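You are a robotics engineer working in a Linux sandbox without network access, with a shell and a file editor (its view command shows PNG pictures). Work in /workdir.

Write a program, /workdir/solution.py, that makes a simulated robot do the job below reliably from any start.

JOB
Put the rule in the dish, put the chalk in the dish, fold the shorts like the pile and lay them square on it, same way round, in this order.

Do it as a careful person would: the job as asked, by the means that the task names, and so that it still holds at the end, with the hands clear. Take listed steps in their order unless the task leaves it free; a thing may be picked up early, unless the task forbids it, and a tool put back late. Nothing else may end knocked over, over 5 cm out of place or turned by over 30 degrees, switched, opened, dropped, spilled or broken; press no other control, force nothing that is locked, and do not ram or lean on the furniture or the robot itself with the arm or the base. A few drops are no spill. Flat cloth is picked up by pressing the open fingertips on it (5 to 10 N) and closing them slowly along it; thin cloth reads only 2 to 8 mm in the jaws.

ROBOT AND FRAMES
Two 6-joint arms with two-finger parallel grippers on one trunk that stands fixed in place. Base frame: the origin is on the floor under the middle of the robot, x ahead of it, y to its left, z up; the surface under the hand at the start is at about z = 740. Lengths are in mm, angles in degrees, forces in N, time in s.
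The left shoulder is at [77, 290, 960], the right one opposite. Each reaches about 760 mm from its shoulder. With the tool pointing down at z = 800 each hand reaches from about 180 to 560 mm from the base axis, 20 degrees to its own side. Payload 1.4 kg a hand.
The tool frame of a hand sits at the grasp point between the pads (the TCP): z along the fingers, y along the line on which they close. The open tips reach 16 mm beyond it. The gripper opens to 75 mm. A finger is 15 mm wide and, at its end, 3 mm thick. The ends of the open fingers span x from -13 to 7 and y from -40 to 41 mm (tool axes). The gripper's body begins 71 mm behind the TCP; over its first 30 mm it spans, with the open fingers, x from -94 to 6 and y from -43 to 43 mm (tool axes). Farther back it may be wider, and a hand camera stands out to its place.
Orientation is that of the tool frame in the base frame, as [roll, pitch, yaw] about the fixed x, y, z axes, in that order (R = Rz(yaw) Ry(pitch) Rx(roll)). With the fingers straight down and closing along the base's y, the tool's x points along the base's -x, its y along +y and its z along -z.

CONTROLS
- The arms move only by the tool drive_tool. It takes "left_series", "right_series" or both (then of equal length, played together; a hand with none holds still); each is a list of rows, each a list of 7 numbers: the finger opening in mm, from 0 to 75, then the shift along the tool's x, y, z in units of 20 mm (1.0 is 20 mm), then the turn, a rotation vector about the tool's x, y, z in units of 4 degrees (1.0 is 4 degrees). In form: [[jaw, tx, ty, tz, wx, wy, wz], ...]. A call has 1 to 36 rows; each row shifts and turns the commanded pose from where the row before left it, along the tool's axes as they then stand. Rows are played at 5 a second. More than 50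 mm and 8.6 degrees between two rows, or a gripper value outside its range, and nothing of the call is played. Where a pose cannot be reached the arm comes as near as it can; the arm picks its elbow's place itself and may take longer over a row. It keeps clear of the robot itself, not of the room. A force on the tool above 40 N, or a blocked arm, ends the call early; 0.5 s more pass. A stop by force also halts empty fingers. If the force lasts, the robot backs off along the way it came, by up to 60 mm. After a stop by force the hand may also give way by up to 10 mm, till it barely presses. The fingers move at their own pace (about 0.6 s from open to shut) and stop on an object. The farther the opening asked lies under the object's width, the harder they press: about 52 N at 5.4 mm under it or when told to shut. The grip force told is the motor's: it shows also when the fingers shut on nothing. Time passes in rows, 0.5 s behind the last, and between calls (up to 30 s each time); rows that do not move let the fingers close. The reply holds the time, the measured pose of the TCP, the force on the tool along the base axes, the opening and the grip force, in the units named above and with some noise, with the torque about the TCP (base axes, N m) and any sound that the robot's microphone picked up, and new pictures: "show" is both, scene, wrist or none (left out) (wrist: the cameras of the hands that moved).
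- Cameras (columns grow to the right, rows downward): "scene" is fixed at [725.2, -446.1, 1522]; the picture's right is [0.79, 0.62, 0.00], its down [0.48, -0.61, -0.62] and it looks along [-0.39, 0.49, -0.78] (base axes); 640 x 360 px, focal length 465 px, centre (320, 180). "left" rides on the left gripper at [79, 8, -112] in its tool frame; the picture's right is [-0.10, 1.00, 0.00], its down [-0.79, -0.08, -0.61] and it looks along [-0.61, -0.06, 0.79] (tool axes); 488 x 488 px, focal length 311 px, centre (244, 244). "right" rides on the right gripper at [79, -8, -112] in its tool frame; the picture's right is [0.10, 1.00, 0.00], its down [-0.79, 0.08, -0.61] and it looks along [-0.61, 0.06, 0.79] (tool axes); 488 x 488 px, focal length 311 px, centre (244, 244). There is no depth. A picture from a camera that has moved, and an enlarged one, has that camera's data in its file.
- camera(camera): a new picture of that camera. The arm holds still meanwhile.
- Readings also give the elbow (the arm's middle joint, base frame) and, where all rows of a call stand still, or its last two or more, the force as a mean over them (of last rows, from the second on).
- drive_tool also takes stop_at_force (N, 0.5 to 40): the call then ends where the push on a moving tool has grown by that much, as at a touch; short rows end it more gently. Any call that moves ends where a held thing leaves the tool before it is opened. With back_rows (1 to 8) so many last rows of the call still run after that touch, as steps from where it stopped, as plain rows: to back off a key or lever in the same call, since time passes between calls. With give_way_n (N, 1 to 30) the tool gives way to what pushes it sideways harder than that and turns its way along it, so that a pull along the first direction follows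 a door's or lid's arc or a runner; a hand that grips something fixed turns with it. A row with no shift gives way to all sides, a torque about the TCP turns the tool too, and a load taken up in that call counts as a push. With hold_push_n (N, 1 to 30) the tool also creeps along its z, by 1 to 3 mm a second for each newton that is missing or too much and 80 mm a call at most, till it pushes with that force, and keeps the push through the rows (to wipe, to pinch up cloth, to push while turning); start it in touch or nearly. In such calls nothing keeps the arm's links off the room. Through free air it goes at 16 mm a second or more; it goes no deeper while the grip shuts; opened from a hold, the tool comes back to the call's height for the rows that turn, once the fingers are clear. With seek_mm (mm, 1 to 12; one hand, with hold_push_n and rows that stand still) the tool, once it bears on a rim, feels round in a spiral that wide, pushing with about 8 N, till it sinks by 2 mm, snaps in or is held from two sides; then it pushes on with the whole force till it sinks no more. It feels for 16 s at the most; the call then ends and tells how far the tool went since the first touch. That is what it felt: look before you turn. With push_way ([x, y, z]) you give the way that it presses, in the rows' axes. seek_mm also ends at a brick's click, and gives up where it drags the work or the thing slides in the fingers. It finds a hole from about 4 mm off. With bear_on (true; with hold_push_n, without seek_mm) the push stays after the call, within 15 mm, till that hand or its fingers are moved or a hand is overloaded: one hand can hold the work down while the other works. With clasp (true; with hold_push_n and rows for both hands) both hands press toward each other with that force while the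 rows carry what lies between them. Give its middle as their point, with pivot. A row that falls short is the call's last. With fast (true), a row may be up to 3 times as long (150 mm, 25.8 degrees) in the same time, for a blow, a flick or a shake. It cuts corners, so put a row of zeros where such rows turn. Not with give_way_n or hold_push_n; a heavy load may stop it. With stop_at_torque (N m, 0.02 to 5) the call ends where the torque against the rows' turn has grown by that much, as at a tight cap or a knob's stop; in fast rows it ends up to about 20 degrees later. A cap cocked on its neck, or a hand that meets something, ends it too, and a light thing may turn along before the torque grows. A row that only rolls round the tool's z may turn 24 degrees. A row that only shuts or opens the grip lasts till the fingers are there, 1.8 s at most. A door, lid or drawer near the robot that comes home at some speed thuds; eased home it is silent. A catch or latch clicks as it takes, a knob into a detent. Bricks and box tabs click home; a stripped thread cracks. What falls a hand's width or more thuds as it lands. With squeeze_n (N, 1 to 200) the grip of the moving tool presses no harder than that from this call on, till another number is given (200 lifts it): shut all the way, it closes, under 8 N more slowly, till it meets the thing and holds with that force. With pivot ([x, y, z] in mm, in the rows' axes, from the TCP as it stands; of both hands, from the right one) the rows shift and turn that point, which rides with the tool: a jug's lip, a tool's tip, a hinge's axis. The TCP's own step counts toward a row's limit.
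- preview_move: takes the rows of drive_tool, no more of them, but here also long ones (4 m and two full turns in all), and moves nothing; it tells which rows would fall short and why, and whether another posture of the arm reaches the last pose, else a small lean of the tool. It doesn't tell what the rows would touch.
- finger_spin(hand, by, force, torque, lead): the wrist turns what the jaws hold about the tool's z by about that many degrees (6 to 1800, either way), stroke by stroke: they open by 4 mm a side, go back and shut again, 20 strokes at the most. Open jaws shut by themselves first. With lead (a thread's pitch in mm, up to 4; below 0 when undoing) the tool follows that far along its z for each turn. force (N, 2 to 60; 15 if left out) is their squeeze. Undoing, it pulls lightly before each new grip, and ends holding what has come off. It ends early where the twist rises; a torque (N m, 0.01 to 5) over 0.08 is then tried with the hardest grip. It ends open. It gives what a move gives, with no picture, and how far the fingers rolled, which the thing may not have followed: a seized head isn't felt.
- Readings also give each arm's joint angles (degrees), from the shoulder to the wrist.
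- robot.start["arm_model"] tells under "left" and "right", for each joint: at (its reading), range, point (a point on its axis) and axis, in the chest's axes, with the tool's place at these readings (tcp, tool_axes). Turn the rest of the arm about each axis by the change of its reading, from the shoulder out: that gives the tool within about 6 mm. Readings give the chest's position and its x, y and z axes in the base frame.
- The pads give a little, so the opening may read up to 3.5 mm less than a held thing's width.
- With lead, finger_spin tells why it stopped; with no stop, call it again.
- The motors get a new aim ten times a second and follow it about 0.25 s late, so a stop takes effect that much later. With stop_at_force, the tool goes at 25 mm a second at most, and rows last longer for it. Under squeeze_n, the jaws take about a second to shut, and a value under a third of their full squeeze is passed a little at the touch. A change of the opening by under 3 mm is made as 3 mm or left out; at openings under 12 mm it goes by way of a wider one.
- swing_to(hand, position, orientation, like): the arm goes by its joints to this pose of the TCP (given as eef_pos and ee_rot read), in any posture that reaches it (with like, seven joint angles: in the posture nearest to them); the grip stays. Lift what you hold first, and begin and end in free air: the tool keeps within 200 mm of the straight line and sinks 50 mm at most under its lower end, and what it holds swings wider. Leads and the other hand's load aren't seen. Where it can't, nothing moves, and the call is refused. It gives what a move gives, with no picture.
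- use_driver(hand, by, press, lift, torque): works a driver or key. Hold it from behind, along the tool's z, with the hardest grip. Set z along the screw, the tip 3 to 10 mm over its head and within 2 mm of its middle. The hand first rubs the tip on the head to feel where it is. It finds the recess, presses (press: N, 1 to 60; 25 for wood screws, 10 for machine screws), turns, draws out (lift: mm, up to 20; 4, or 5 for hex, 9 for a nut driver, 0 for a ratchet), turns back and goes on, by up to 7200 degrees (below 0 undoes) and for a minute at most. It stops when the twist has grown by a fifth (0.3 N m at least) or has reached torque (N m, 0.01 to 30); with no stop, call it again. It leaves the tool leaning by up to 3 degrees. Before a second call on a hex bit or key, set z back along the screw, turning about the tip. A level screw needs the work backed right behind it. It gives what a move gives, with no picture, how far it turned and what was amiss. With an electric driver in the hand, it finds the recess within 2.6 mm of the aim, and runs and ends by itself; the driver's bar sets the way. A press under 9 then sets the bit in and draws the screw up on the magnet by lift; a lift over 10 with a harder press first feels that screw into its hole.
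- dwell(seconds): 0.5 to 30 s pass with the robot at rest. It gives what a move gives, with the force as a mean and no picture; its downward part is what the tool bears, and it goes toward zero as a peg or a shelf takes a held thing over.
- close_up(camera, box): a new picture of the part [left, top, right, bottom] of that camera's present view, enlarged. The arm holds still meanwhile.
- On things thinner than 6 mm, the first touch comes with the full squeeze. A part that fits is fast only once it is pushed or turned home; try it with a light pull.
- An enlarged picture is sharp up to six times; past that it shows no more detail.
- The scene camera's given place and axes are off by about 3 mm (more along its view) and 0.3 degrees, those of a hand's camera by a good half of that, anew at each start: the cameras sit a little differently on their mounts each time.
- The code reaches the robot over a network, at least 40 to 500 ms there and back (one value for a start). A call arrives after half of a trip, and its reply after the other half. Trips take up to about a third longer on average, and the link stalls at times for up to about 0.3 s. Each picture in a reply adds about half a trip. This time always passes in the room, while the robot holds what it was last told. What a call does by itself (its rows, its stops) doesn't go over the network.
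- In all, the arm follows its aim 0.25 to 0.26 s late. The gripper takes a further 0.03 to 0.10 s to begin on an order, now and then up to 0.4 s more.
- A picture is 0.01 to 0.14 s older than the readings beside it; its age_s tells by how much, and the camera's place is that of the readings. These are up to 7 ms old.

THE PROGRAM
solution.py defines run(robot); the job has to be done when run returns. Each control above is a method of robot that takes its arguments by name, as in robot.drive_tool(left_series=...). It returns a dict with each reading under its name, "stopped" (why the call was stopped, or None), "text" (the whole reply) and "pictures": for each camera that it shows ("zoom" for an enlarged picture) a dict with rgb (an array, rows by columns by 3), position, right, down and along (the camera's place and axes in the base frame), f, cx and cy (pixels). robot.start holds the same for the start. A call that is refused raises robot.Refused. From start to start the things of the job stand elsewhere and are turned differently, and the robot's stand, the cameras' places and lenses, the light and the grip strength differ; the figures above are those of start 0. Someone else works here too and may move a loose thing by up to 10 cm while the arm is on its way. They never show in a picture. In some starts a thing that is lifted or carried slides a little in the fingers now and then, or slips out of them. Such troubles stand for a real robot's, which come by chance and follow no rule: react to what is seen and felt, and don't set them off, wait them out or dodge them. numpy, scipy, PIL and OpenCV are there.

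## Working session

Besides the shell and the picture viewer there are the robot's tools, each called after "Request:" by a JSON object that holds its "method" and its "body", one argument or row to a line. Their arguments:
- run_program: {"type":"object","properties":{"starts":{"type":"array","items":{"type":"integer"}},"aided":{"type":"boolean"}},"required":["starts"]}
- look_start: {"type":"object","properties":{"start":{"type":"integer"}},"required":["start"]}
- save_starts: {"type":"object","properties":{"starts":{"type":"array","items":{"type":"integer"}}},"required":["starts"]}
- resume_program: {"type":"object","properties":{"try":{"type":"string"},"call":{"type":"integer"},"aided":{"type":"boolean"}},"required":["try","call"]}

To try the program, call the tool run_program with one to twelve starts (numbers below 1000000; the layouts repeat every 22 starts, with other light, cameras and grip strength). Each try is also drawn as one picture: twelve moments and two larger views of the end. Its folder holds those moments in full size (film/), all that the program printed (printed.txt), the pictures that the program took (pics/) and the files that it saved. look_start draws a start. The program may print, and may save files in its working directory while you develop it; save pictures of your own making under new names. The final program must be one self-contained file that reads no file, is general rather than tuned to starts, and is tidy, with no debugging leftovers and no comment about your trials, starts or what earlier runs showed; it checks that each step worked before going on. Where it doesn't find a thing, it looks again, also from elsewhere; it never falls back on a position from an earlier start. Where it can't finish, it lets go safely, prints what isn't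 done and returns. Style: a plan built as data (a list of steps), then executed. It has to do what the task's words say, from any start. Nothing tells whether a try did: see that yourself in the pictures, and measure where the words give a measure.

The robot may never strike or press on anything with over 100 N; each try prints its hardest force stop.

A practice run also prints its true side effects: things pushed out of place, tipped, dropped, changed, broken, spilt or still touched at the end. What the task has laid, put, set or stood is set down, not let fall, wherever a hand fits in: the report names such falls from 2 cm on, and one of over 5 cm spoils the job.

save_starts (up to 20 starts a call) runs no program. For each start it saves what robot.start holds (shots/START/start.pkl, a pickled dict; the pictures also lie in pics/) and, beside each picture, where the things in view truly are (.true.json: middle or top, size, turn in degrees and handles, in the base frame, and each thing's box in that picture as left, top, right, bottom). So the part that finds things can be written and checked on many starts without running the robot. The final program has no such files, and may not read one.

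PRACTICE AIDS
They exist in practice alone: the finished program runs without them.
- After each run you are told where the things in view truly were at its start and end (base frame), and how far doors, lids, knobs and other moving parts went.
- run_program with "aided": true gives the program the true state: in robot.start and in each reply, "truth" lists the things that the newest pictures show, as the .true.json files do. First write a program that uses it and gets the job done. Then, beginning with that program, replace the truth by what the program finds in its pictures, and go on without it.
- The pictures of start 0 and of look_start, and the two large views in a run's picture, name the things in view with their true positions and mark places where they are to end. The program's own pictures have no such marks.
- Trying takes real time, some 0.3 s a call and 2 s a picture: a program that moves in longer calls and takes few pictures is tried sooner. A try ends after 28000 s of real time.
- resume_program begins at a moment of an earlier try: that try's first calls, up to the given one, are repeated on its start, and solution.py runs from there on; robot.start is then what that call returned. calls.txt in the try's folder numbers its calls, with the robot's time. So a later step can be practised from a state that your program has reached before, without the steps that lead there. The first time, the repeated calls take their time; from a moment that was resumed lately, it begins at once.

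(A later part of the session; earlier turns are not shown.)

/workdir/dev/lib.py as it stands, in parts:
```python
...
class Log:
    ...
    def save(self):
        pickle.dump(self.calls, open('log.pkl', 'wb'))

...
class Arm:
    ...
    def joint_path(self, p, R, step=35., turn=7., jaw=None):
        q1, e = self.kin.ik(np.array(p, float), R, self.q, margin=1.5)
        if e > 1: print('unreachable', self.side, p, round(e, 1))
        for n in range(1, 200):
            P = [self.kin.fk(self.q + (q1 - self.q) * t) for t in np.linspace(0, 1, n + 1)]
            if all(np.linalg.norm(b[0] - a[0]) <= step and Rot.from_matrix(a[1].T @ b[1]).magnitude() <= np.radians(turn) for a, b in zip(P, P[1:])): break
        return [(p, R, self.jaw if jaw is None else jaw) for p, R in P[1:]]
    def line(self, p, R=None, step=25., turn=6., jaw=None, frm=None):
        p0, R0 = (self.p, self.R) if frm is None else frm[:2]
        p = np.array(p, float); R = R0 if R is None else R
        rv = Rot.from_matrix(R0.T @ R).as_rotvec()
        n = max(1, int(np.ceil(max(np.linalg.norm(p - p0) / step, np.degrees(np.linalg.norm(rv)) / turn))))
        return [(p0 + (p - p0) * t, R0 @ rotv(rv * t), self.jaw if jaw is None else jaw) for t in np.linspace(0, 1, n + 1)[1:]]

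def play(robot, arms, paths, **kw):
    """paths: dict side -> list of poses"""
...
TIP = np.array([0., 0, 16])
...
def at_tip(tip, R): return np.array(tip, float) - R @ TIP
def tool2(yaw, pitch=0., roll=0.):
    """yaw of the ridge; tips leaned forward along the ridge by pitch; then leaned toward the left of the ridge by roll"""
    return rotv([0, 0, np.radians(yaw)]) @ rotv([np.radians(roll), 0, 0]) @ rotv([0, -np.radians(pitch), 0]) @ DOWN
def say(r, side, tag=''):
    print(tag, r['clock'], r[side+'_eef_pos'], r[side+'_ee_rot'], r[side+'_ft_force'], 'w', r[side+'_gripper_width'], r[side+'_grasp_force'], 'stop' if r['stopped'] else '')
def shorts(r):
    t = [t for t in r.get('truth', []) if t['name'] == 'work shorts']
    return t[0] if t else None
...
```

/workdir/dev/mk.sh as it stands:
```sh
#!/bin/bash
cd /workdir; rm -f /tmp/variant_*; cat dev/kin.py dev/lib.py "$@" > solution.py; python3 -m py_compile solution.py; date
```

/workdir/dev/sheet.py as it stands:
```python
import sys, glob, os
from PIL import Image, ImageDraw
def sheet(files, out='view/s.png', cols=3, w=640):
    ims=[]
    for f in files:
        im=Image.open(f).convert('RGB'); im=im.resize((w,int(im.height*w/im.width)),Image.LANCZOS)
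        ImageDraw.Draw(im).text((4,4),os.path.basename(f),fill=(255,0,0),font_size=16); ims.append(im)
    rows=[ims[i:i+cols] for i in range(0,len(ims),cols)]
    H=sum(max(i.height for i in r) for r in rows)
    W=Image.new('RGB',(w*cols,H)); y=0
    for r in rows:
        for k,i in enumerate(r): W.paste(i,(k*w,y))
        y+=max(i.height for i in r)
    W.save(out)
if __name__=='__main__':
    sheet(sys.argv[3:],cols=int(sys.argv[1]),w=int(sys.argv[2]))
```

```bash
cd /workdir; cat > dev/kin.py <<'E'
import numpy as np
from scipy.spatial.transform import Rotation as Rot

def rotv(v):
    return Rot.from_rotvec(v).as_matrix()

def axis_rot(a, t):
    x, y, z = a
    K = np.array([[0, -z, y], [z, 0, -x], [-y, x, 0]])
    return np.eye(3) + np.sin(t) * K + (1 - np.cos(t)) * (K @ K)

def wrap(a):
    return (a + np.pi) % (2 * np.pi) - np.pi

class Kin:
    def __init__(self, start, side):
        m = start['arm_model'][side]
        self.idx = [i for i, a in enumerate(m['axis']) if np.linalg.norm(a) > .5]
        c = np.array([0, 0, round(start['chest position'][2])])
        self.at = np.radians(np.array(m['at'])[self.idx])
        self.axis = np.array([np.array(m['axis'][i]) / np.linalg.norm(m['axis'][i]) for i in self.idx])
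        self.point = np.array([m['point'][i] for i in self.idx]) + c
        self.lim = np.radians(np.array(m['range'])[self.idx])
        self.p0 = np.array(m['tcp']) + c
        u, _, vt = np.linalg.svd(np.array(m['tool_axes']).T)
        self.R0 = u @ vt
        P = self.point
        self.base = P[0, :2]
        wrist = P[5] + self.axis[5] * (self.axis[5] @ (P[4] - P[5]))
        self.wrist = self.R0.T @ (wrist - self.p0)
        self.offset = np.linalg.norm(P[1, :2] - P[0, :2])
        self.links = [np.linalg.norm(b - a) for a, b in ((P[1], P[2]), (P[2], P[3]), (P[3], wrist))]
        self.sign = np.array([self.axis[0, 2], 1, 1, 1, 1, -self.axis[5] @ self.R0[:, 2]]).round()
        self.sign[4] = np.sign(self.axis[4] @ np.cross(self.R0[:, 2], self.axis[1]))
        self.zero = np.zeros(6)
        self.zero = self.at - self.solve(self.p0, self.R0)[0]
    def fk(self, q, jac=False):
        R = np.eye(3); t = np.zeros(3); A = []; P = []
        for a, p, d in zip(self.axis, self.point, q - self.at):
            A.append(R @ a); P.append(R @ p + t)
            Ri = axis_rot(a, d)
            t = t + R @ (p - Ri @ p); R = R @ Ri
        pos = R @ self.p0 + t; Rt = R @ self.R0
        if not jac: return pos, Rt
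        A = np.array(A); P = np.array(P)
        return pos, Rt, np.vstack([np.cross(A, pos - P).T, A.T]), P
    def solve(self, p, R):
        """joint angles and room (mm or degrees to the nearest limit) for stacked poses"""
        w = p + R @ self.wrist
        az = np.arctan2(w[..., 1] - self.base[1], w[..., 0] - self.base[0])
        out = np.stack([np.cos(az), np.sin(az), 0 * az], -1); side = np.stack([-np.sin(az), np.cos(az), 0 * az], -1)
        z = R[..., 2]
        pitch = np.arctan2((z * out).sum(-1), -z[..., 2])
        swing = np.arcsin(np.clip((z * side).sum(-1), -1, 1))
        hinge = out * np.cos(pitch)[..., None] + np.array([0, 0, 1.]) * np.sin(pitch)[..., None]
        roll = np.arctan2((R[..., 1] * hinge).sum(-1), -(R[..., 0] * hinge).sum(-1))
        a, b, c = self.links
        r = np.linalg.norm(w[..., :2] - self.base, axis=-1) - self.offset - c * np.sin(pitch)
        h = w[..., 2] - self.point[1, 2] + c * np.cos(pitch)
        d = np.hypot(r, h)
        bend = np.arccos(np.clip((d * d - a * a - b * b) / (2 * a * b), -1, 1))
        upper = np.arctan2(r, h) - np.arctan2(b * np.sin(bend), a + b * np.cos(bend))
        q = wrap(np.stack([az, upper, bend, np.pi - pitch - upper - bend, swing, roll], -1) * self.sign + self.zero)
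        room = np.degrees(np.minimum(q - self.lim[:, 0], self.lim[:, 1] - q))
        room[..., 2] = np.minimum(np.degrees(self.lim[2, 1] - q[..., 2]), a + b - d)
        return q, room.min(-1)
    def ik(self, p, R, q=None, margin=0.):
        q, room = self.solve(np.asarray(p, float), R)
        return q, max(0., margin - room) * 10

DOWN = np.diag([-1., 1, -1])
def tool_R(yaw=0., lean=0., az=0.):
    a = np.radians(az)
    return rotv(np.radians(lean) * np.array([np.sin(a), -np.cos(a), 0])) @ rotv([0, 0, np.radians(yaw)]) @ DOWN
E
python3 -c "
import sys; sys.path.insert(0,'dev')
from kin import *
import pickle
np.set_printoptions(precision=2,suppress=True)
for s in (15,0):
  d=pickle.load(open(f'shots/{s}/start.pkl','rb'))
  for side in ('left','right'):
    k=Kin(d,side); print(k.wrist,k.links,k.offset,k.sign,np.degrees(k.zero))
    rng=np.random.default_rng(0)
    for i in range(3):
        q=np.radians([0,30,80,20,90,0])+rng.uniform(-.9,.9,6)
        print(np.degrees(k.solve(*k.fk(q))[0]-q))
"
```

```text
[ -44.04   -0.02 -166.36] [np.float64(264.00399618187595), np.float64(252.1802728208533), np.float64(74.00442616061885)] 19.97198037251189 [-1.  1.  1.  1.  1.  1.] [ -0.01  -0.02  13.79 -13.77  90.   -64.72]
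[   0.     -0.     -0.01    0.01    0.   -149.84]
[-0.    0.   -0.    0.   -0.   37.85]
[ -0.    -0.    -0.     0.01   0.   -73.26]
[ -44.04    0.02 -166.28] [np.float64(263.94647184609227), np.float64(252.2475569752857), np.float64(74.07575275028302)] 20.01924074484344 [ 1.  1.  1.  1. -1. -1.] [  0.     0.    13.78 -13.77  90.    58.34]
[ -0.     0.    -0.01   0.01  -0.   -26.8 ]
[ -0.    -0.     0.    -0.01  -0.   160.91]
[-0.    0.   -0.    0.   -0.   49.79]
[ -43.99   -0.01 -166.33] [np.float64(264.04878337155805), np.float64(252.225097878859), np.float64(73.97500637574511)] 19.982242116439284 [-1.  1.  1.  1.  1.  1.] [ -0.    -0.02  13.76 -13.75  90.    59.  ]
[ -0.    -0.03   0.03   0.    -0.   -26.15]
[  0.     0.    -0.     0.     0.   161.57]
[-0.   -0.01  0.    0.01 -0.01 50.44]
[ -43.96    0.02 -166.25] [np.float64(264.03781926080217), np.float64(252.24172929949557), np.float64(74.00732959286343)] 19.96496932128871 [ 1.  1.  1.  1. -1. -1.] [ -0.    -0.    13.76 -13.75  90.    83.16]
[ 0.    0.02 -0.04  0.01  0.   -1.96]
[ -0.     0.     0.    -0.    -0.   185.73]
[-0.    0.01 -0.01 -0.    0.01 74.62]
```

```bash
cd /workdir; sed -i 's/1, 1, 1, 1, -self.axis\[5\] @/1, 1, 1, 1, self.axis[5] @/' dev/kin.py; python3 -c "
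import sys; sys.path.insert(0,'dev')
from kin import *
import pickle
np.set_printoptions(precision=2,suppress=True)
for s in (15,):
  d=pickle.load(open(f'shots/{s}/start.pkl','rb'))
  for side in ('left','right'):
    k=Kin(d,side); print(k.sign,np.degrees(k.zero))
    rng=np.random.default_rng(0)
    for i in range(3):
        q=np.radians([0,30,80,20,90,0])+rng.uniform(-.9,.9,6)
        print(np.degrees(k.solve(*k.fk(q))[0]-q))
"
cat >> dev/lib.py <<'E'

def start_no():
    return int(os.getcwd().split('start')[-1].split('_')[0])
def tools(yaw, pitch, roll):
    yaw, pitch, roll = np.broadcast_arrays(yaw, pitch, roll)
    return Rot.from_euler('ZXY', np.c_[yaw.ravel(), roll.ravel(), -pitch.ravel()], degrees=True).as_matrix() @ DOWN
HULL = np.array([[106, y, -122] for y in (-25, 25)] + [[x, y, -71] for x in (-94, 6) for y in (-43, 43)] + [[-44, y, -200] for y in (-45, 45)], float)
def fit_tool(arm, tip, yaw, pitch=0., roll=0., rolls=None, room=10., floor=Z + 10, w=1.):
    """reachable (pitch, roll) nearest to the wish"""
    Pp, Rr = np.meshgrid(np.arange(-80, 81, 2.), np.arange(-86, 87, 2.) if rolls is None else rolls)
    Pp, Rr = Pp.ravel(), Rr.ravel()
    Rs = tools(yaw, Pp, Rr); ps = np.asarray(tip, float) - Rs @ TIP
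    q, rm = arm.kin.solve(ps, Rs)
    low = (ps[:, None, 2] + Rs[:, 2] @ HULL.T).min(1)
    cost = (Pp - pitch) ** 2 + w * (Rr - roll) ** 2 + 1e3 * np.maximum(room - rm, 0) ** 2 + 1e3 * np.maximum(floor - low, 0) ** 2
    i = cost.argmin()
    if rm[i] < 2: print('  no reach', arm.side, np.round(tip), Pp[i], Rr[i], round(rm[i], 1))
    return Rs[i], Pp[i], Rr[i]
def touch(robot, arms, s, force):
    a = arms[s]
    for i in range(6):
        z0 = a.mp[2]
        r = play(robot, arms, {s: a.line(a.p) * 3}, hold_push_n=force, push_way=[float(v) for v in a.R.T @ [0, 0, -1]])
        if z0 - a.mp[2] < 5 and r[s + '_ft_force'][2] > force / 2: break
    say(r, s, f'touch {i} tipz {(a.mp + a.mR @ TIP)[2]:.1f}')
def pinch(robot, arms, goals, opening=75., force=7., rows=6, top=Z, show='wrist', shift=None):
    play(robot, arms, {s: arms[s].joint_path(at_tip([*xy, top + 70], R), R, jaw=opening) for s, (xy, R) in goals.items()})
    play(robot, arms, {s: arms[s].line(at_tip([*xy, top + 18], R), R) for s, (xy, R) in goals.items()})
    for s, (xy, R) in goals.items():
        a = arms[s]; touch(robot, arms, s, force)
        d = np.zeros(3) if shift is None else np.r_[shift[s], 0]
        r = play(robot, arms, {s: [(a.p + d * t, a.R, opening * (1 - t)) for t in np.linspace(0, 1, rows + 1)[1:]] + [(a.p + d, a.R, 0.)]}, hold_push_n=force, push_way=[float(v) for v in a.R.T @ [0, 0, -1]], show=show); say(r, s, 'shut')
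    return r
def together(arms, keys, step=30., turn=7.):
    """keys: side -> list of (tip, R[, jaw]); equal number of rows per key"""
    out = {s: [] for s in keys}
    for i in range(len(next(iter(keys.values())))):
        frm = {s: out[s][-1] if out[s] else (arms[s].p, arms[s].R, arms[s].jaw) for s in keys}
        goal = {s: (at_tip(*keys[s][i][:2]), keys[s][i][1], keys[s][i][2] if len(keys[s][i]) > 2 else frm[s][2]) for s in keys}
        n = max(len(arms[s].line(goal[s][0], goal[s][1], step, turn, frm=frm[s])) for s in keys)
        for s in keys:
            rv = Rot.from_matrix(frm[s][1].T @ goal[s][1]).as_rotvec()
            out[s] += [(frm[s][0] + (goal[s][0] - frm[s][0]) * t, frm[s][1] @ rotv(rv * t), goal[s][2]) for t in np.linspace(0, 1, n + 1)[1:]]
    return out
def tip_of(a): return a.p + a.R @ TIP
def snap(robot, centre=(450, -250, 780), half=330):
    p = robot.start['pictures']['scene'] if 'scene' in robot.start.get('pictures', {}) else robot.camera(camera='scene')['pictures']['scene']
    robot.start.setdefault('pictures', {})['scene'] = p
    d = np.array(centre) - p['position']; z = d @ p['along']
    u, v, h = p['cx'] + p['f'] * (d @ p['right']) / z, p['cy'] + p['f'] * (d @ p['down']) / z, half * p['f'] / z
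    h = min(h, 179); w = h * 16 / 9; u = np.clip(u, w, 640 - w); v = np.clip(v, h, 360 - h)
    return robot.close_up(camera='scene', box=[int(u - w), int(v - h), int(u + w), int(v + h)])
def tell(r, tag=''):
    t = shorts(r)
    if t: print(tag, 'own', np.array(t['own_corners']).astype(int).tolist(), 'neck', t['neck'], 'top', t['top_z'])
E
cat > dev/e4.py <<'E'
def S1(robot, arms, opening=45., uL=-140, uR=215, H=250, e=12):
    L, R = arms['left'], arms['right']
    o = np.array(shorts(robot.start)['centre'][:2]) - [468, -260]
    U = np.array([.996, -.086]); V = np.array([.086, .996]); C = np.array([425, -257]) + o
    edge = lambda u: np.interp(u, [-195, -125, -25, 0, 50, 112, 183, 240, 285], [317, 312, 300, 286, 279, 262, 233, 198, 196])
    u = {'left': uL, 'right': uR}
    goals = {}; s_ = {}
    for s in u:
        xy = C + U * u[s] + V * (edge(u[s]) + e - opening / 2)
        Rt, p, r = fit_tool(arms[s], [*xy, Z], -5, 10, 0, rolls=[0.]); print(s, xy, p, r)
        goals[s] = (xy, Rt); s_[s] = edge(u[s]) + e - opening
    play(robot, arms, {'left': L.joint_path([300, 250, 950], tool2(0)), 'right': R.joint_path([400, -200, 950], tool2(0, 15))})
    r = pinch(robot, arms, goals, opening); snap(robot)
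    v0 = {s: (tip_of(arms[s])[:2] - C) @ V for s in u}
    slide = -45 - C[1] if C[1] < -45 else 0
    C2 = C + V * slide + U * (440 - C[0])
    def keys(pts):
        out = {s: [] for s in u}
        for pt in pts:
            for s in u:
                tip = np.r_[pt[s][0] + U * u[s] + V * pt[s][1], Z + pt[s][2]]
                out[s].append((tip, fit_tool(arms[s], tip, -5, 10, 0)[0]))
        return out
    def pts(Cc, v, z, ang):
        d = s_['left'] - s_['right']; a = np.radians(ang)
        return {'left': (Cc, v, z), 'right': (Cc, v - d * np.cos(a), max(8, z - d * np.sin(a)))}
    r = play(robot, arms, together(arms, keys([pts(C, v0['left'], 90, 20), pts((C + C2) / 2, 215, 180, 45), pts(C2, 150, H, 62)])), show='wrist'); tell(r, 'slid'); snap(robot)
    t = shorts(r); hem, waist = np.array(t['own_corners'][1][:2]), np.array(t['own_corners'][2][:2])
    ang = np.arctan2(*(waist - hem)[::-1]) - np.arctan2(121, 480); print('angle', np.degrees(ang))
    U = np.array([np.cos(ang), np.sin(ang)]); V = np.array([-U[1], U[0]]); C3 = (hem + U * 195 + V * 317 + waist - U * 285 + V * 196) / 2; print('C3', C3, 'wanted', C2)
    arc = [{s: (C3, (s_[s] - 8) * np.cos(t), 10 + (s_[s] - 8) * .92 * np.sin(t)) for s in u} for t in np.radians([75, 90, 105, 120, 135, 150, 165, 180])]
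    r = play(robot, arms, together(arms, keys(arc[:4])), show='wrist'); tell(r, 'mid'); snap(robot)
    r = play(robot, arms, together(arms, keys(arc[4:])), show='wrist'); tell(r, 'down'); snap(robot); say(r, 'left'); say(r, 'right')
    r = play(robot, arms, {s: arms[s].line(arms[s].p, jaw=60.) * 3 for s in u}, show='wrist')
    r = play(robot, arms, {s: arms[s].line(arms[s].p - arms[s].R[:, 2] * 50 + [0, 0, 30]) for s in u})
    r = play(robot, arms, {'left': L.joint_path([300, 250, 950], tool2(0)), 'right': R.joint_path([250, -550, 950], tool2(0))}, show='both'); tell(r, 'end'); snap(robot)

def body(robot, arms):
    S1(robot, arms, **{15: {}, 46: dict(opening=75., e=15), 3: dict(uL=-170, uR=262), 33: dict(uL=-110, uR=190)}[start_no()])
E
dev/mk.sh dev/e4.py
```

```text
[-1.  1.  1.  1.  1. -1.] [ -0.01  -0.02  13.79 -13.77  90.    -0.  ]
[ 0.   -0.   -0.01  0.01  0.   -0.01]
[-0.  0. -0.  0. -0. -0.]
[-0.   -0.   -0.    0.01  0.   -0.01]
[ 1.  1.  1.  1. -1.  1.] [  0.     0.    13.78 -13.77  90.     0.  ]
[-0.    0.   -0.01  0.01 -0.    0.  ]
[-0.   -0.    0.   -0.01 -0.   -0.  ]
[-0.  0. -0.  0. -0. -0.]
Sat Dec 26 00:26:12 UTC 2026
```

Request:
{"method": "run_program", "body": {
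  "starts": [15,46,3,33],
  "aided": true
}}

```text
start 15: the program ran to its end; ended at 46 s after 21 calls; force stops 0; side effects: none; picture: runs/012_start15/film.png
truly, at the start (base frame, mm): rule middle [545.0, 255.0, 751.0], turned 124.0 degrees; crew dish top [301.0, 183.0, 744.0], turned -90.0 degrees; chalk middle [520.0, 63.0, 751.0], turned -24.0 degrees; work shorts middle [468.0, -260.0, 743.0], its own corners (two of the hem, then the upper outer ends) [[259.0, 77.0, 746.0], [203.0, -555.0, 746.0], [691.0, -479.0, 747.0], [725.0, -87.0, 751.0]], the middle of its top edge [709.0, -281.0, 742.0], 100% lying open; dish middle [301.0, 183.0, 754.0], turned -90.0 degrees
truly, at the end (base frame, mm): rule middle [545.0, 255.0, 751.0], turned 124.0 degrees; crew dish top [301.0, 183.0, 744.0], turned -90.0 degrees; chalk middle [520.0, 63.0, 751.0], turned -24.0 degrees; work shorts middle [545.0, -160.0, 747.0], its own corners (two of the hem, then the upper outer ends) [[373.0, 120.0, 743.0], [324.0, -465.0, 743.0], [783.0, -282.0, 745.0], [783.0, -127.0, 762.0]], the middle of its top edge [753.0, -85.0, 742.0], 77% lying open; dish middle [301.0, 183.0, 754.0], turned -90.0 degrees; folded shorts middle [430.0, -796.0, 764.0], turned -89.0 degrees; folded shorts middle [410.0, -799.0, 748.0], turned -91.0 degrees
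left [311.58114286  56.40114286] 10.0 0.0
right [656.58517544 -73.45052632] 40.0 0.0
touch 2 tipz 743.4 10.0 [307.3, 57.1, 759.2] [180.0, 9.5, 174.7] [-0.9, 1.5, 10.6] w 44.9 0.0 
shut 17.9 [309.8, 50.4, 758.8] [-178.3, 10.2, 175.2] [-0.5, -1.8, 9.8] w 0.0 21.8 
touch 1 tipz 750.8 20.6 [648.2, -73.8, 762.9] [-179.4, 40.6, 175.3] [-8.5, -3.2, 7.7] w 45.0 0.3 
shut 27.9 [653.0, -73.8, 762.3] [-179.3, 41.9, 174.9] [-2.7, 0.2, 10.7] w 6.8 7.0 
slid own [[294, 103, 743], [324, -465, 744], [783, -282, 745], [732, 24, 882]] neck [753.0, -85.0, 744.0] top 882.0
angle 7.588281551415249
C3 [ 475.02232094 -125.18869561] wanted [458.172 -47.138]
  ! ['left hand out of reach, approached as far as the arm can: row 9 (row 9: the arm would meet the other arm; short by 7.0 mm and 1.0 degrees)']
mid own [[354, 122, 743], [324, -465, 743], [783, -282, 745], [742, -81, 890]] neck [753.0, -85.0, 742.0] top 890.0
  no reach left [ 372. -413.  750.] 40.0 -64.0 -12.3
  ! ['left hand out of reach, approached as far as the arm can: row 1 (row 1: the arm would meet the other arm; short by 24.0 mm and 4.0 degrees)']
down own [[365, 121, 743], [324, -465, 743], [783, -282, 745], [742, -96, 886]] neck [753.0, -85.0, 742.0] top 886.0
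 35.9 [329.5, -109.8, 1003.1] [-168.1, 17.2, 179.3] [-2.9, 7.6, -3.8] w 0.0 21.9 
 35.9 [674.4, -100.0, 897.2] [161.4, 41.6, 161.8] [7.9, 3.2, -1.1] w 3.3 58.1 
  ! ['left hand out of reach, approached as far as the arm can: row 3 (row 3: joint 4 at its end (1 is at the shoulder); short by 17.0 mm and 0.0 degrees)']
end own [[373, 120, 743], [324, -465, 743], [783, -282, 745], [783, -127, 762]] neck [753.0, -85.0, 742.0] top 786.0

start 46: the program ran to its end; ended at 41 s after 21 calls; force stops 0; side effects: none; picture: runs/012_start46/film.png
truly, at the start (base frame, mm): rule middle [495.0, 193.0, 751.0], turned -60.0 degrees; crew dish top [293.0, 205.0, 744.0], turned -95.0 degrees; chalk middle [626.0, 181.0, 751.0], turned 99.0 degrees; work shorts middle [468.0, -260.0, 743.0], its own corners (two of the hem, then the upper outer ends) [[259.0, 77.0, 746.0], [203.0, -555.0, 746.0], [691.0, -479.0, 747.0], [725.0, -87.0, 751.0]], the middle of its top edge [709.0, -281.0, 742.0], 100% lying open; dish middle [293.0, 205.0, 754.0], turned -95.0 degrees
truly, at the end (base frame, mm): rule middle [495.0, 193.0, 751.0], turned -60.0 degrees; crew dish top [293.0, 205.0, 744.0], turned -95.0 degrees; chalk middle [626.0, 181.0, 751.0], turned 99.0 degrees; work shorts middle [479.0, -122.0, 747.0], its own corners (two of the hem, then the upper outer ends) [[249.0, 28.0, 741.0], [240.0, -369.0, 744.0], [718.0, -257.0, 746.0], [699.0, -58.0, 770.0]], the middle of its top edge [722.0, -59.0, 742.0], 64% lying open; dish middle [293.0, 205.0, 754.0], turned -95.0 degrees; folded shorts middle [474.0, -753.0, 764.0], turned -83.0 degrees; folded shorts middle [456.0, -753.0, 748.0], turned -86.0 degrees
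left [310.54914286  44.44914286] 10.0 0.0
right [655.55317544 -85.40252632] 38.0 0.0
touch 2 tipz 743.9 10.8 [304.7, 44.4, 759.7] [-179.8, 9.4, 174.6] [-1.6, 1.9, 11.9] w 74.8 0.0 
shut 14.8 [309.3, 32.9, 759.7] [-176.9, 10.4, 175.4] [1.5, -2.8, 10.0] w 4.0 56.3 
touch 1 tipz 749.1 17.7 [646.0, -82.9, 761.6] [179.5, 38.5, 175.3] [-10.0, -3.7, 9.1] w 75.2 0.1 
shut 21.8 [652.1, -83.2, 761.4] [179.7, 40.1, 174.8] [-9.4, -4.1, 9.0] w 3.6 55.5 
slid own [[300, 136, 991], [239, -371, 745], [718, -260, 746], [721, 37, 890]] neck [722.0, -62.0, 744.0] top 1017.0
angle -1.1015114922544798
C3 [438.43922509 -58.18232802] wanted [458.172 -47.138]
  ! ['left hand out of reach, approached as far as the arm can: row 7 (row 7: the arm would meet the other arm; short by 19.0 mm and 1.0 degrees)']
mid own [[266, -5, 968], [240, -369, 744], [718, -257, 746], [704, -49, 871]] neck [722.0, -59.0, 742.0] top 994.0
  ! ['left hand out of reach, approached as far as the arm can: row 1 (row 1: the arm would meet the other arm; short by 26.0 mm and 3.0 degrees)']
down own [[265, -6, 968], [240, -369, 744], [718, -257, 746], [703, -63, 869]] neck [722.0, -59.0, 742.0] top 994.0
 30.2 [297.5, -36.4, 981.3] [-179.9, 11.7, 174.6] [-2.5, 5.9, -3.9] w 4.0 56.0 
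 30.2 [638.9, -78.8, 876.3] [164.9, 33.6, 165.6] [-3.3, -1.1, -2.2] w 3.6 56.1 
  ! ['left hand out of reach, approached as far as the arm can: row 3 (row 3: joint 4 at its end (1 is at the shoulder); short by 21.0 mm and 0.0 degrees)']
end own [[249, 28, 741], [240, -369, 744], [718, -257, 746], [699, -58, 770]] neck [722.0, -59.0, 742.0] top 781.0

start 3: the program ran to its end; ended at 45 s after 24 calls; force stops 0; side effects: none; picture: runs/012_start3/film.png
truly, at the start (base frame, mm): rule middle [464.0, 37.0, 751.0], turned 145.0 degrees; crew dish top [281.0, 158.0, 744.0], turned -112.0 degrees; chalk middle [546.0, 201.0, 751.0], turned -170.0 degrees; work shorts middle [418.0, -310.0, 743.0], its own corners (two of the hem, then the upper outer ends) [[209.0, 27.0, 746.0], [153.0, -605.0, 746.0], [641.0, -529.0, 747.0], [675.0, -137.0, 751.0]], the middle of its top edge [659.0, -331.0, 742.0], 100% lying open; dish middle [281.0, 158.0, 754.0], turned -112.0 degrees
truly, at the end (base frame, mm): rule middle [479.0, 76.0, 751.0], turned 177.0 degrees; crew dish top [281.0, 158.0, 744.0], turned -112.0 degrees; chalk middle [546.0, 201.0, 751.0], turned -170.0 degrees; work shorts middle [558.0, -178.0, 745.0], its own corners (two of the hem, then the upper outer ends) [[347.0, 80.0, 742.0], [340.0, -489.0, 744.0], [799.0, -307.0, 746.0], [807.0, -66.0, 755.0]], the middle of its top edge [773.0, -111.0, 742.0], 84% lying open; dish middle [281.0, 158.0, 754.0], turned -112.0 degrees; folded shorts middle [414.0, -811.0, 764.0], turned -84.0 degrees; folded shorts middle [395.0, -811.0, 748.0], turned -87.0 degrees
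of reach, approached as far as the arm can: row 1 (row 1: the arm would meet the robot's body; short by 0.0 mm and 0.0 degrees)"]
  ! ["left hand out of reach, approached as far as the arm can: row 1 (row 1: the arm would meet the robot's body; short by 0.0 mm and 0.0 degrees)"]
  ! ["left hand out of reach, approached as far as the arm can: row 1 (row 1: the arm would meet the robot's body; short by 0.0 mm and 0.0 degrees)"]
  ! ["left hand out of reach, approached as far as the arm can: row 1 (row 1: the arm would meet the robot's body; short by 0.0 mm and 0.0 degrees)"]
  ! ["left hand out of reach, approached as far as the arm can: row 1 (row 1: the arm would meet the robot's body; short by 0.0 mm and 0.0 degrees)"]
touch 5 tipz 755.7 12.9 [227.4, 11.6, 771.5] [179.8, 9.4, 174.8] [-0.7, -0.2, 1.7] w 45.1 0.0 
  ! ["left hand out of reach, approached as far as the arm can: row 2 (row 2: the arm would meet the robot's body; short by 0.0 mm and 0.0 degrees)"]
shut 14.1 [226.9, 11.6, 770.4] [179.8, 9.6, 174.7] [0.7, -1.0, 1.1] w 30.4 0.0 
touch 1 tipz 750.2 17.1 [641.5, -143.3, 763.7] [-179.7, 32.2, 175.5] [-5.6, -0.8, 8.1] w 45.1 0.0 
shut 25.3 [649.9, -145.4, 763.6] [-179.2, 34.3, 175.2] [4.0, 1.1, 10.4] w 8.7 13.8 
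slid own [[296, 60, 742], [340, -489, 744], [799, -307, 746], [741, 8, 865]] neck [773.0, -112.0, 747.0] top 873.0
angle 7.480494121052237
C3 [ 491.48959407 -149.54149931] wanted [462.272 -51.638]
  ! ['left hand out of reach, approached as far as the arm can: row 8 (row 8: the arm would meet the other arm; short by 4.0 mm and 0.0 degrees)']
mid own [[347, 80, 742], [340, -489, 744], [799, -307, 746], [762, -79, 872]] neck [773.0, -112.0, 742.0] top 882.0
  no reach left [ 357. -434.  815.] 40.0 -78.0 -7.8
  no reach left [ 359. -444.  750.] 38.0 -68.0 -32.3
  ! ['left hand out of reach, approached as far as the arm can: row 1 (row 1: the arm would meet the other arm; short by 24.0 mm and 4.0 degrees)']
down own [[347, 80, 742], [340, -489, 744], [799, -307, 746], [764, -96, 866]] neck [773.0, -112.0, 742.0] top 876.0
 34.4 [309.3, -97.7, 1007.9] [-168.8, 16.1, 177.9] [-2.2, 3.0, -0.9] w 0.0 35.5 
 34.4 [731.1, -93.0, 878.5] [145.7, 49.9, 146.2] [9.7, 3.3, -1.9] w 8.7 12.9 
  ! ['left hand out of reach, approached as far as the arm can: row 3 (row 3: joint 4 at its end (1 is at the shoulder); short by 11.0 mm and 0.0 degrees)']
end own [[347, 80, 742], [340, -489, 744], [799, -307, 746], [807, -66, 755]] neck [773.0, -111.0, 742.0] top 770.0

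start 33: the program ran to its end; ended at 38 s after 21 calls; force stops 0; side effects: none; picture: runs/012_start33/film.png
truly, at the start (base frame, mm): rule middle [431.0, 55.0, 751.0], turned -59.0 degrees; crew dish top [268.0, 128.0, 744.0], turned -81.0 degrees; chalk middle [546.0, 156.0, 751.0], turned 177.0 degrees; work shorts middle [418.0, -310.0, 743.0], its own corners (two of the hem, then the upper outer ends) [[209.0, 27.0, 746.0], [153.0, -605.0, 746.0], [641.0, -528.0, 747.0], [675.0, -137.0, 751.0]], the middle of its top edge [659.0, -331.0, 742.0], 100% lying open; dish middle [268.0, 128.0, 754.0], turned -81.0 degrees
truly, at the end (base frame, mm): rule middle [431.0, 55.0, 751.0], turned -59.0 degrees; crew dish top [268.0, 128.0, 744.0], turned -81.0 degrees; chalk middle [546.0, 156.0, 751.0], turned 177.0 degrees; work shorts middle [500.0, -177.0, 749.0], its own corners (two of the hem, then the upper outer ends) [[304.0, -68.0, 743.0], [223.0, -347.0, 744.0], [714.0, -299.0, 745.0], [723.0, -238.0, 754.0]], the middle of its top edge [741.0, -101.0, 742.0], 53% lying open; dish middle [268.0, 128.0, 754.0], turned -81.0 degrees; folded shorts middle [383.0, -818.0, 764.0], turned -83.0 degrees; folded shorts middle [365.0, -818.0, 748.0], turned -86.0 degrees
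left [291.2142   0.9612] 10.0 0.0
right [ 583.00535088 -106.01105263] 18.0 0.0
unreachable right [ 578.07989341 -105.58013094  825.21690426] 6.2
touch 2 tipz 743.9 9.5 [287.1, 1.3, 759.7] [180.0, 9.3, 174.5] [-3.3, 3.6, 11.4] w 44.9 0.0 
shut 17.3 [289.3, -2.1, 759.9] [-179.2, 9.8, 174.8] [-0.8, 1.1, 9.4] w 6.2 12.3 
touch 1 tipz 748.3 19.8 [574.9, -105.1, 763.6] [180.0, 17.3, 175.6] [-4.7, -2.3, 6.4] w 44.9 0.0 
  ! ['stopped in row 5 (right hand): the held thing left the tool; the commanded pose is now the measured one']
shut 22.1 [574.6, -102.9, 765.4] [179.7, 17.3, 175.7] [-0.9, 0.7, 1.6] w 7.4 1.0 stop
slid own [[340, 137, 973], [221, -351, 745], [712, -303, 745], [760, 18, 879]] neck [738.0, -106.0, 747.0] top 1001.0
angle -8.565058110285163
C3 [460.20300787 -66.65868962] wanted [462.272 -51.638]
  ! ['left hand out of reach, approached as far as the arm can: row 10 (row 10: the arm would meet the other arm; short by 5.0 mm and 0.0 degrees)']
mid own [[307, -101, 955], [223, -347, 744], [714, -299, 745], [693, -224, 841]] neck [740.0, -101.0, 741.0] top 995.0
  ! ['left hand out of reach, approached as far as the arm can: row 1 (row 1: the arm would meet the other arm; short by 23.0 mm and 2.0 degrees)']
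down own [[308, -104, 954], [223, -347, 744], [714, -299, 745], [695, -234, 839]] neck [740.0, -101.0, 741.0] top 994.0
 29.4 [337.0, -132.1, 997.3] [-166.4, 20.1, 179.6] [-3.0, 8.5, -4.8] w 3.6 56.0 
 29.4 [625.6, -171.1, 915.3] [170.7, 30.0, 169.6] [-0.2, -0.1, 1.5] w 3.4 56.5 
  ! ['left hand out of reach, approached as far as the arm can: row 3 (row 3: joint 4 at its end (1 is at the shoulder); short by 20.0 mm and 0.0 degrees)']
end own [[304, -68, 743], [223, -347, 744], [714, -299, 745], [723, -238, 754]] neck [741.0, -101.0, 742.0] top 786.0
```

```bash
cd /workdir; python3 dev/sheet.py 5 390 runs/012_start{46,33}/pics/*zoom.png; cp view/s.png view/s2.png; F=""; for s in 15 46 3 33; do F="$F $(ls runs/012_start$s/pics/*left.png | sed -n 2p) $(ls runs/012_start$s/pics/*right.png | sed -n 2p)"; done; python3 dev/sheet.py 8 240 $F; python3 -c "
from PIL import Image
a=Image.open('view/s2.png');b=Image.open('view/s.png');W=Image.new('RGB',(1950,a.height+b.height));W.paste(a,(0,0));W.paste(b,(0,a.height));W.save('view/s.png')"
```

```text
(no output)
```

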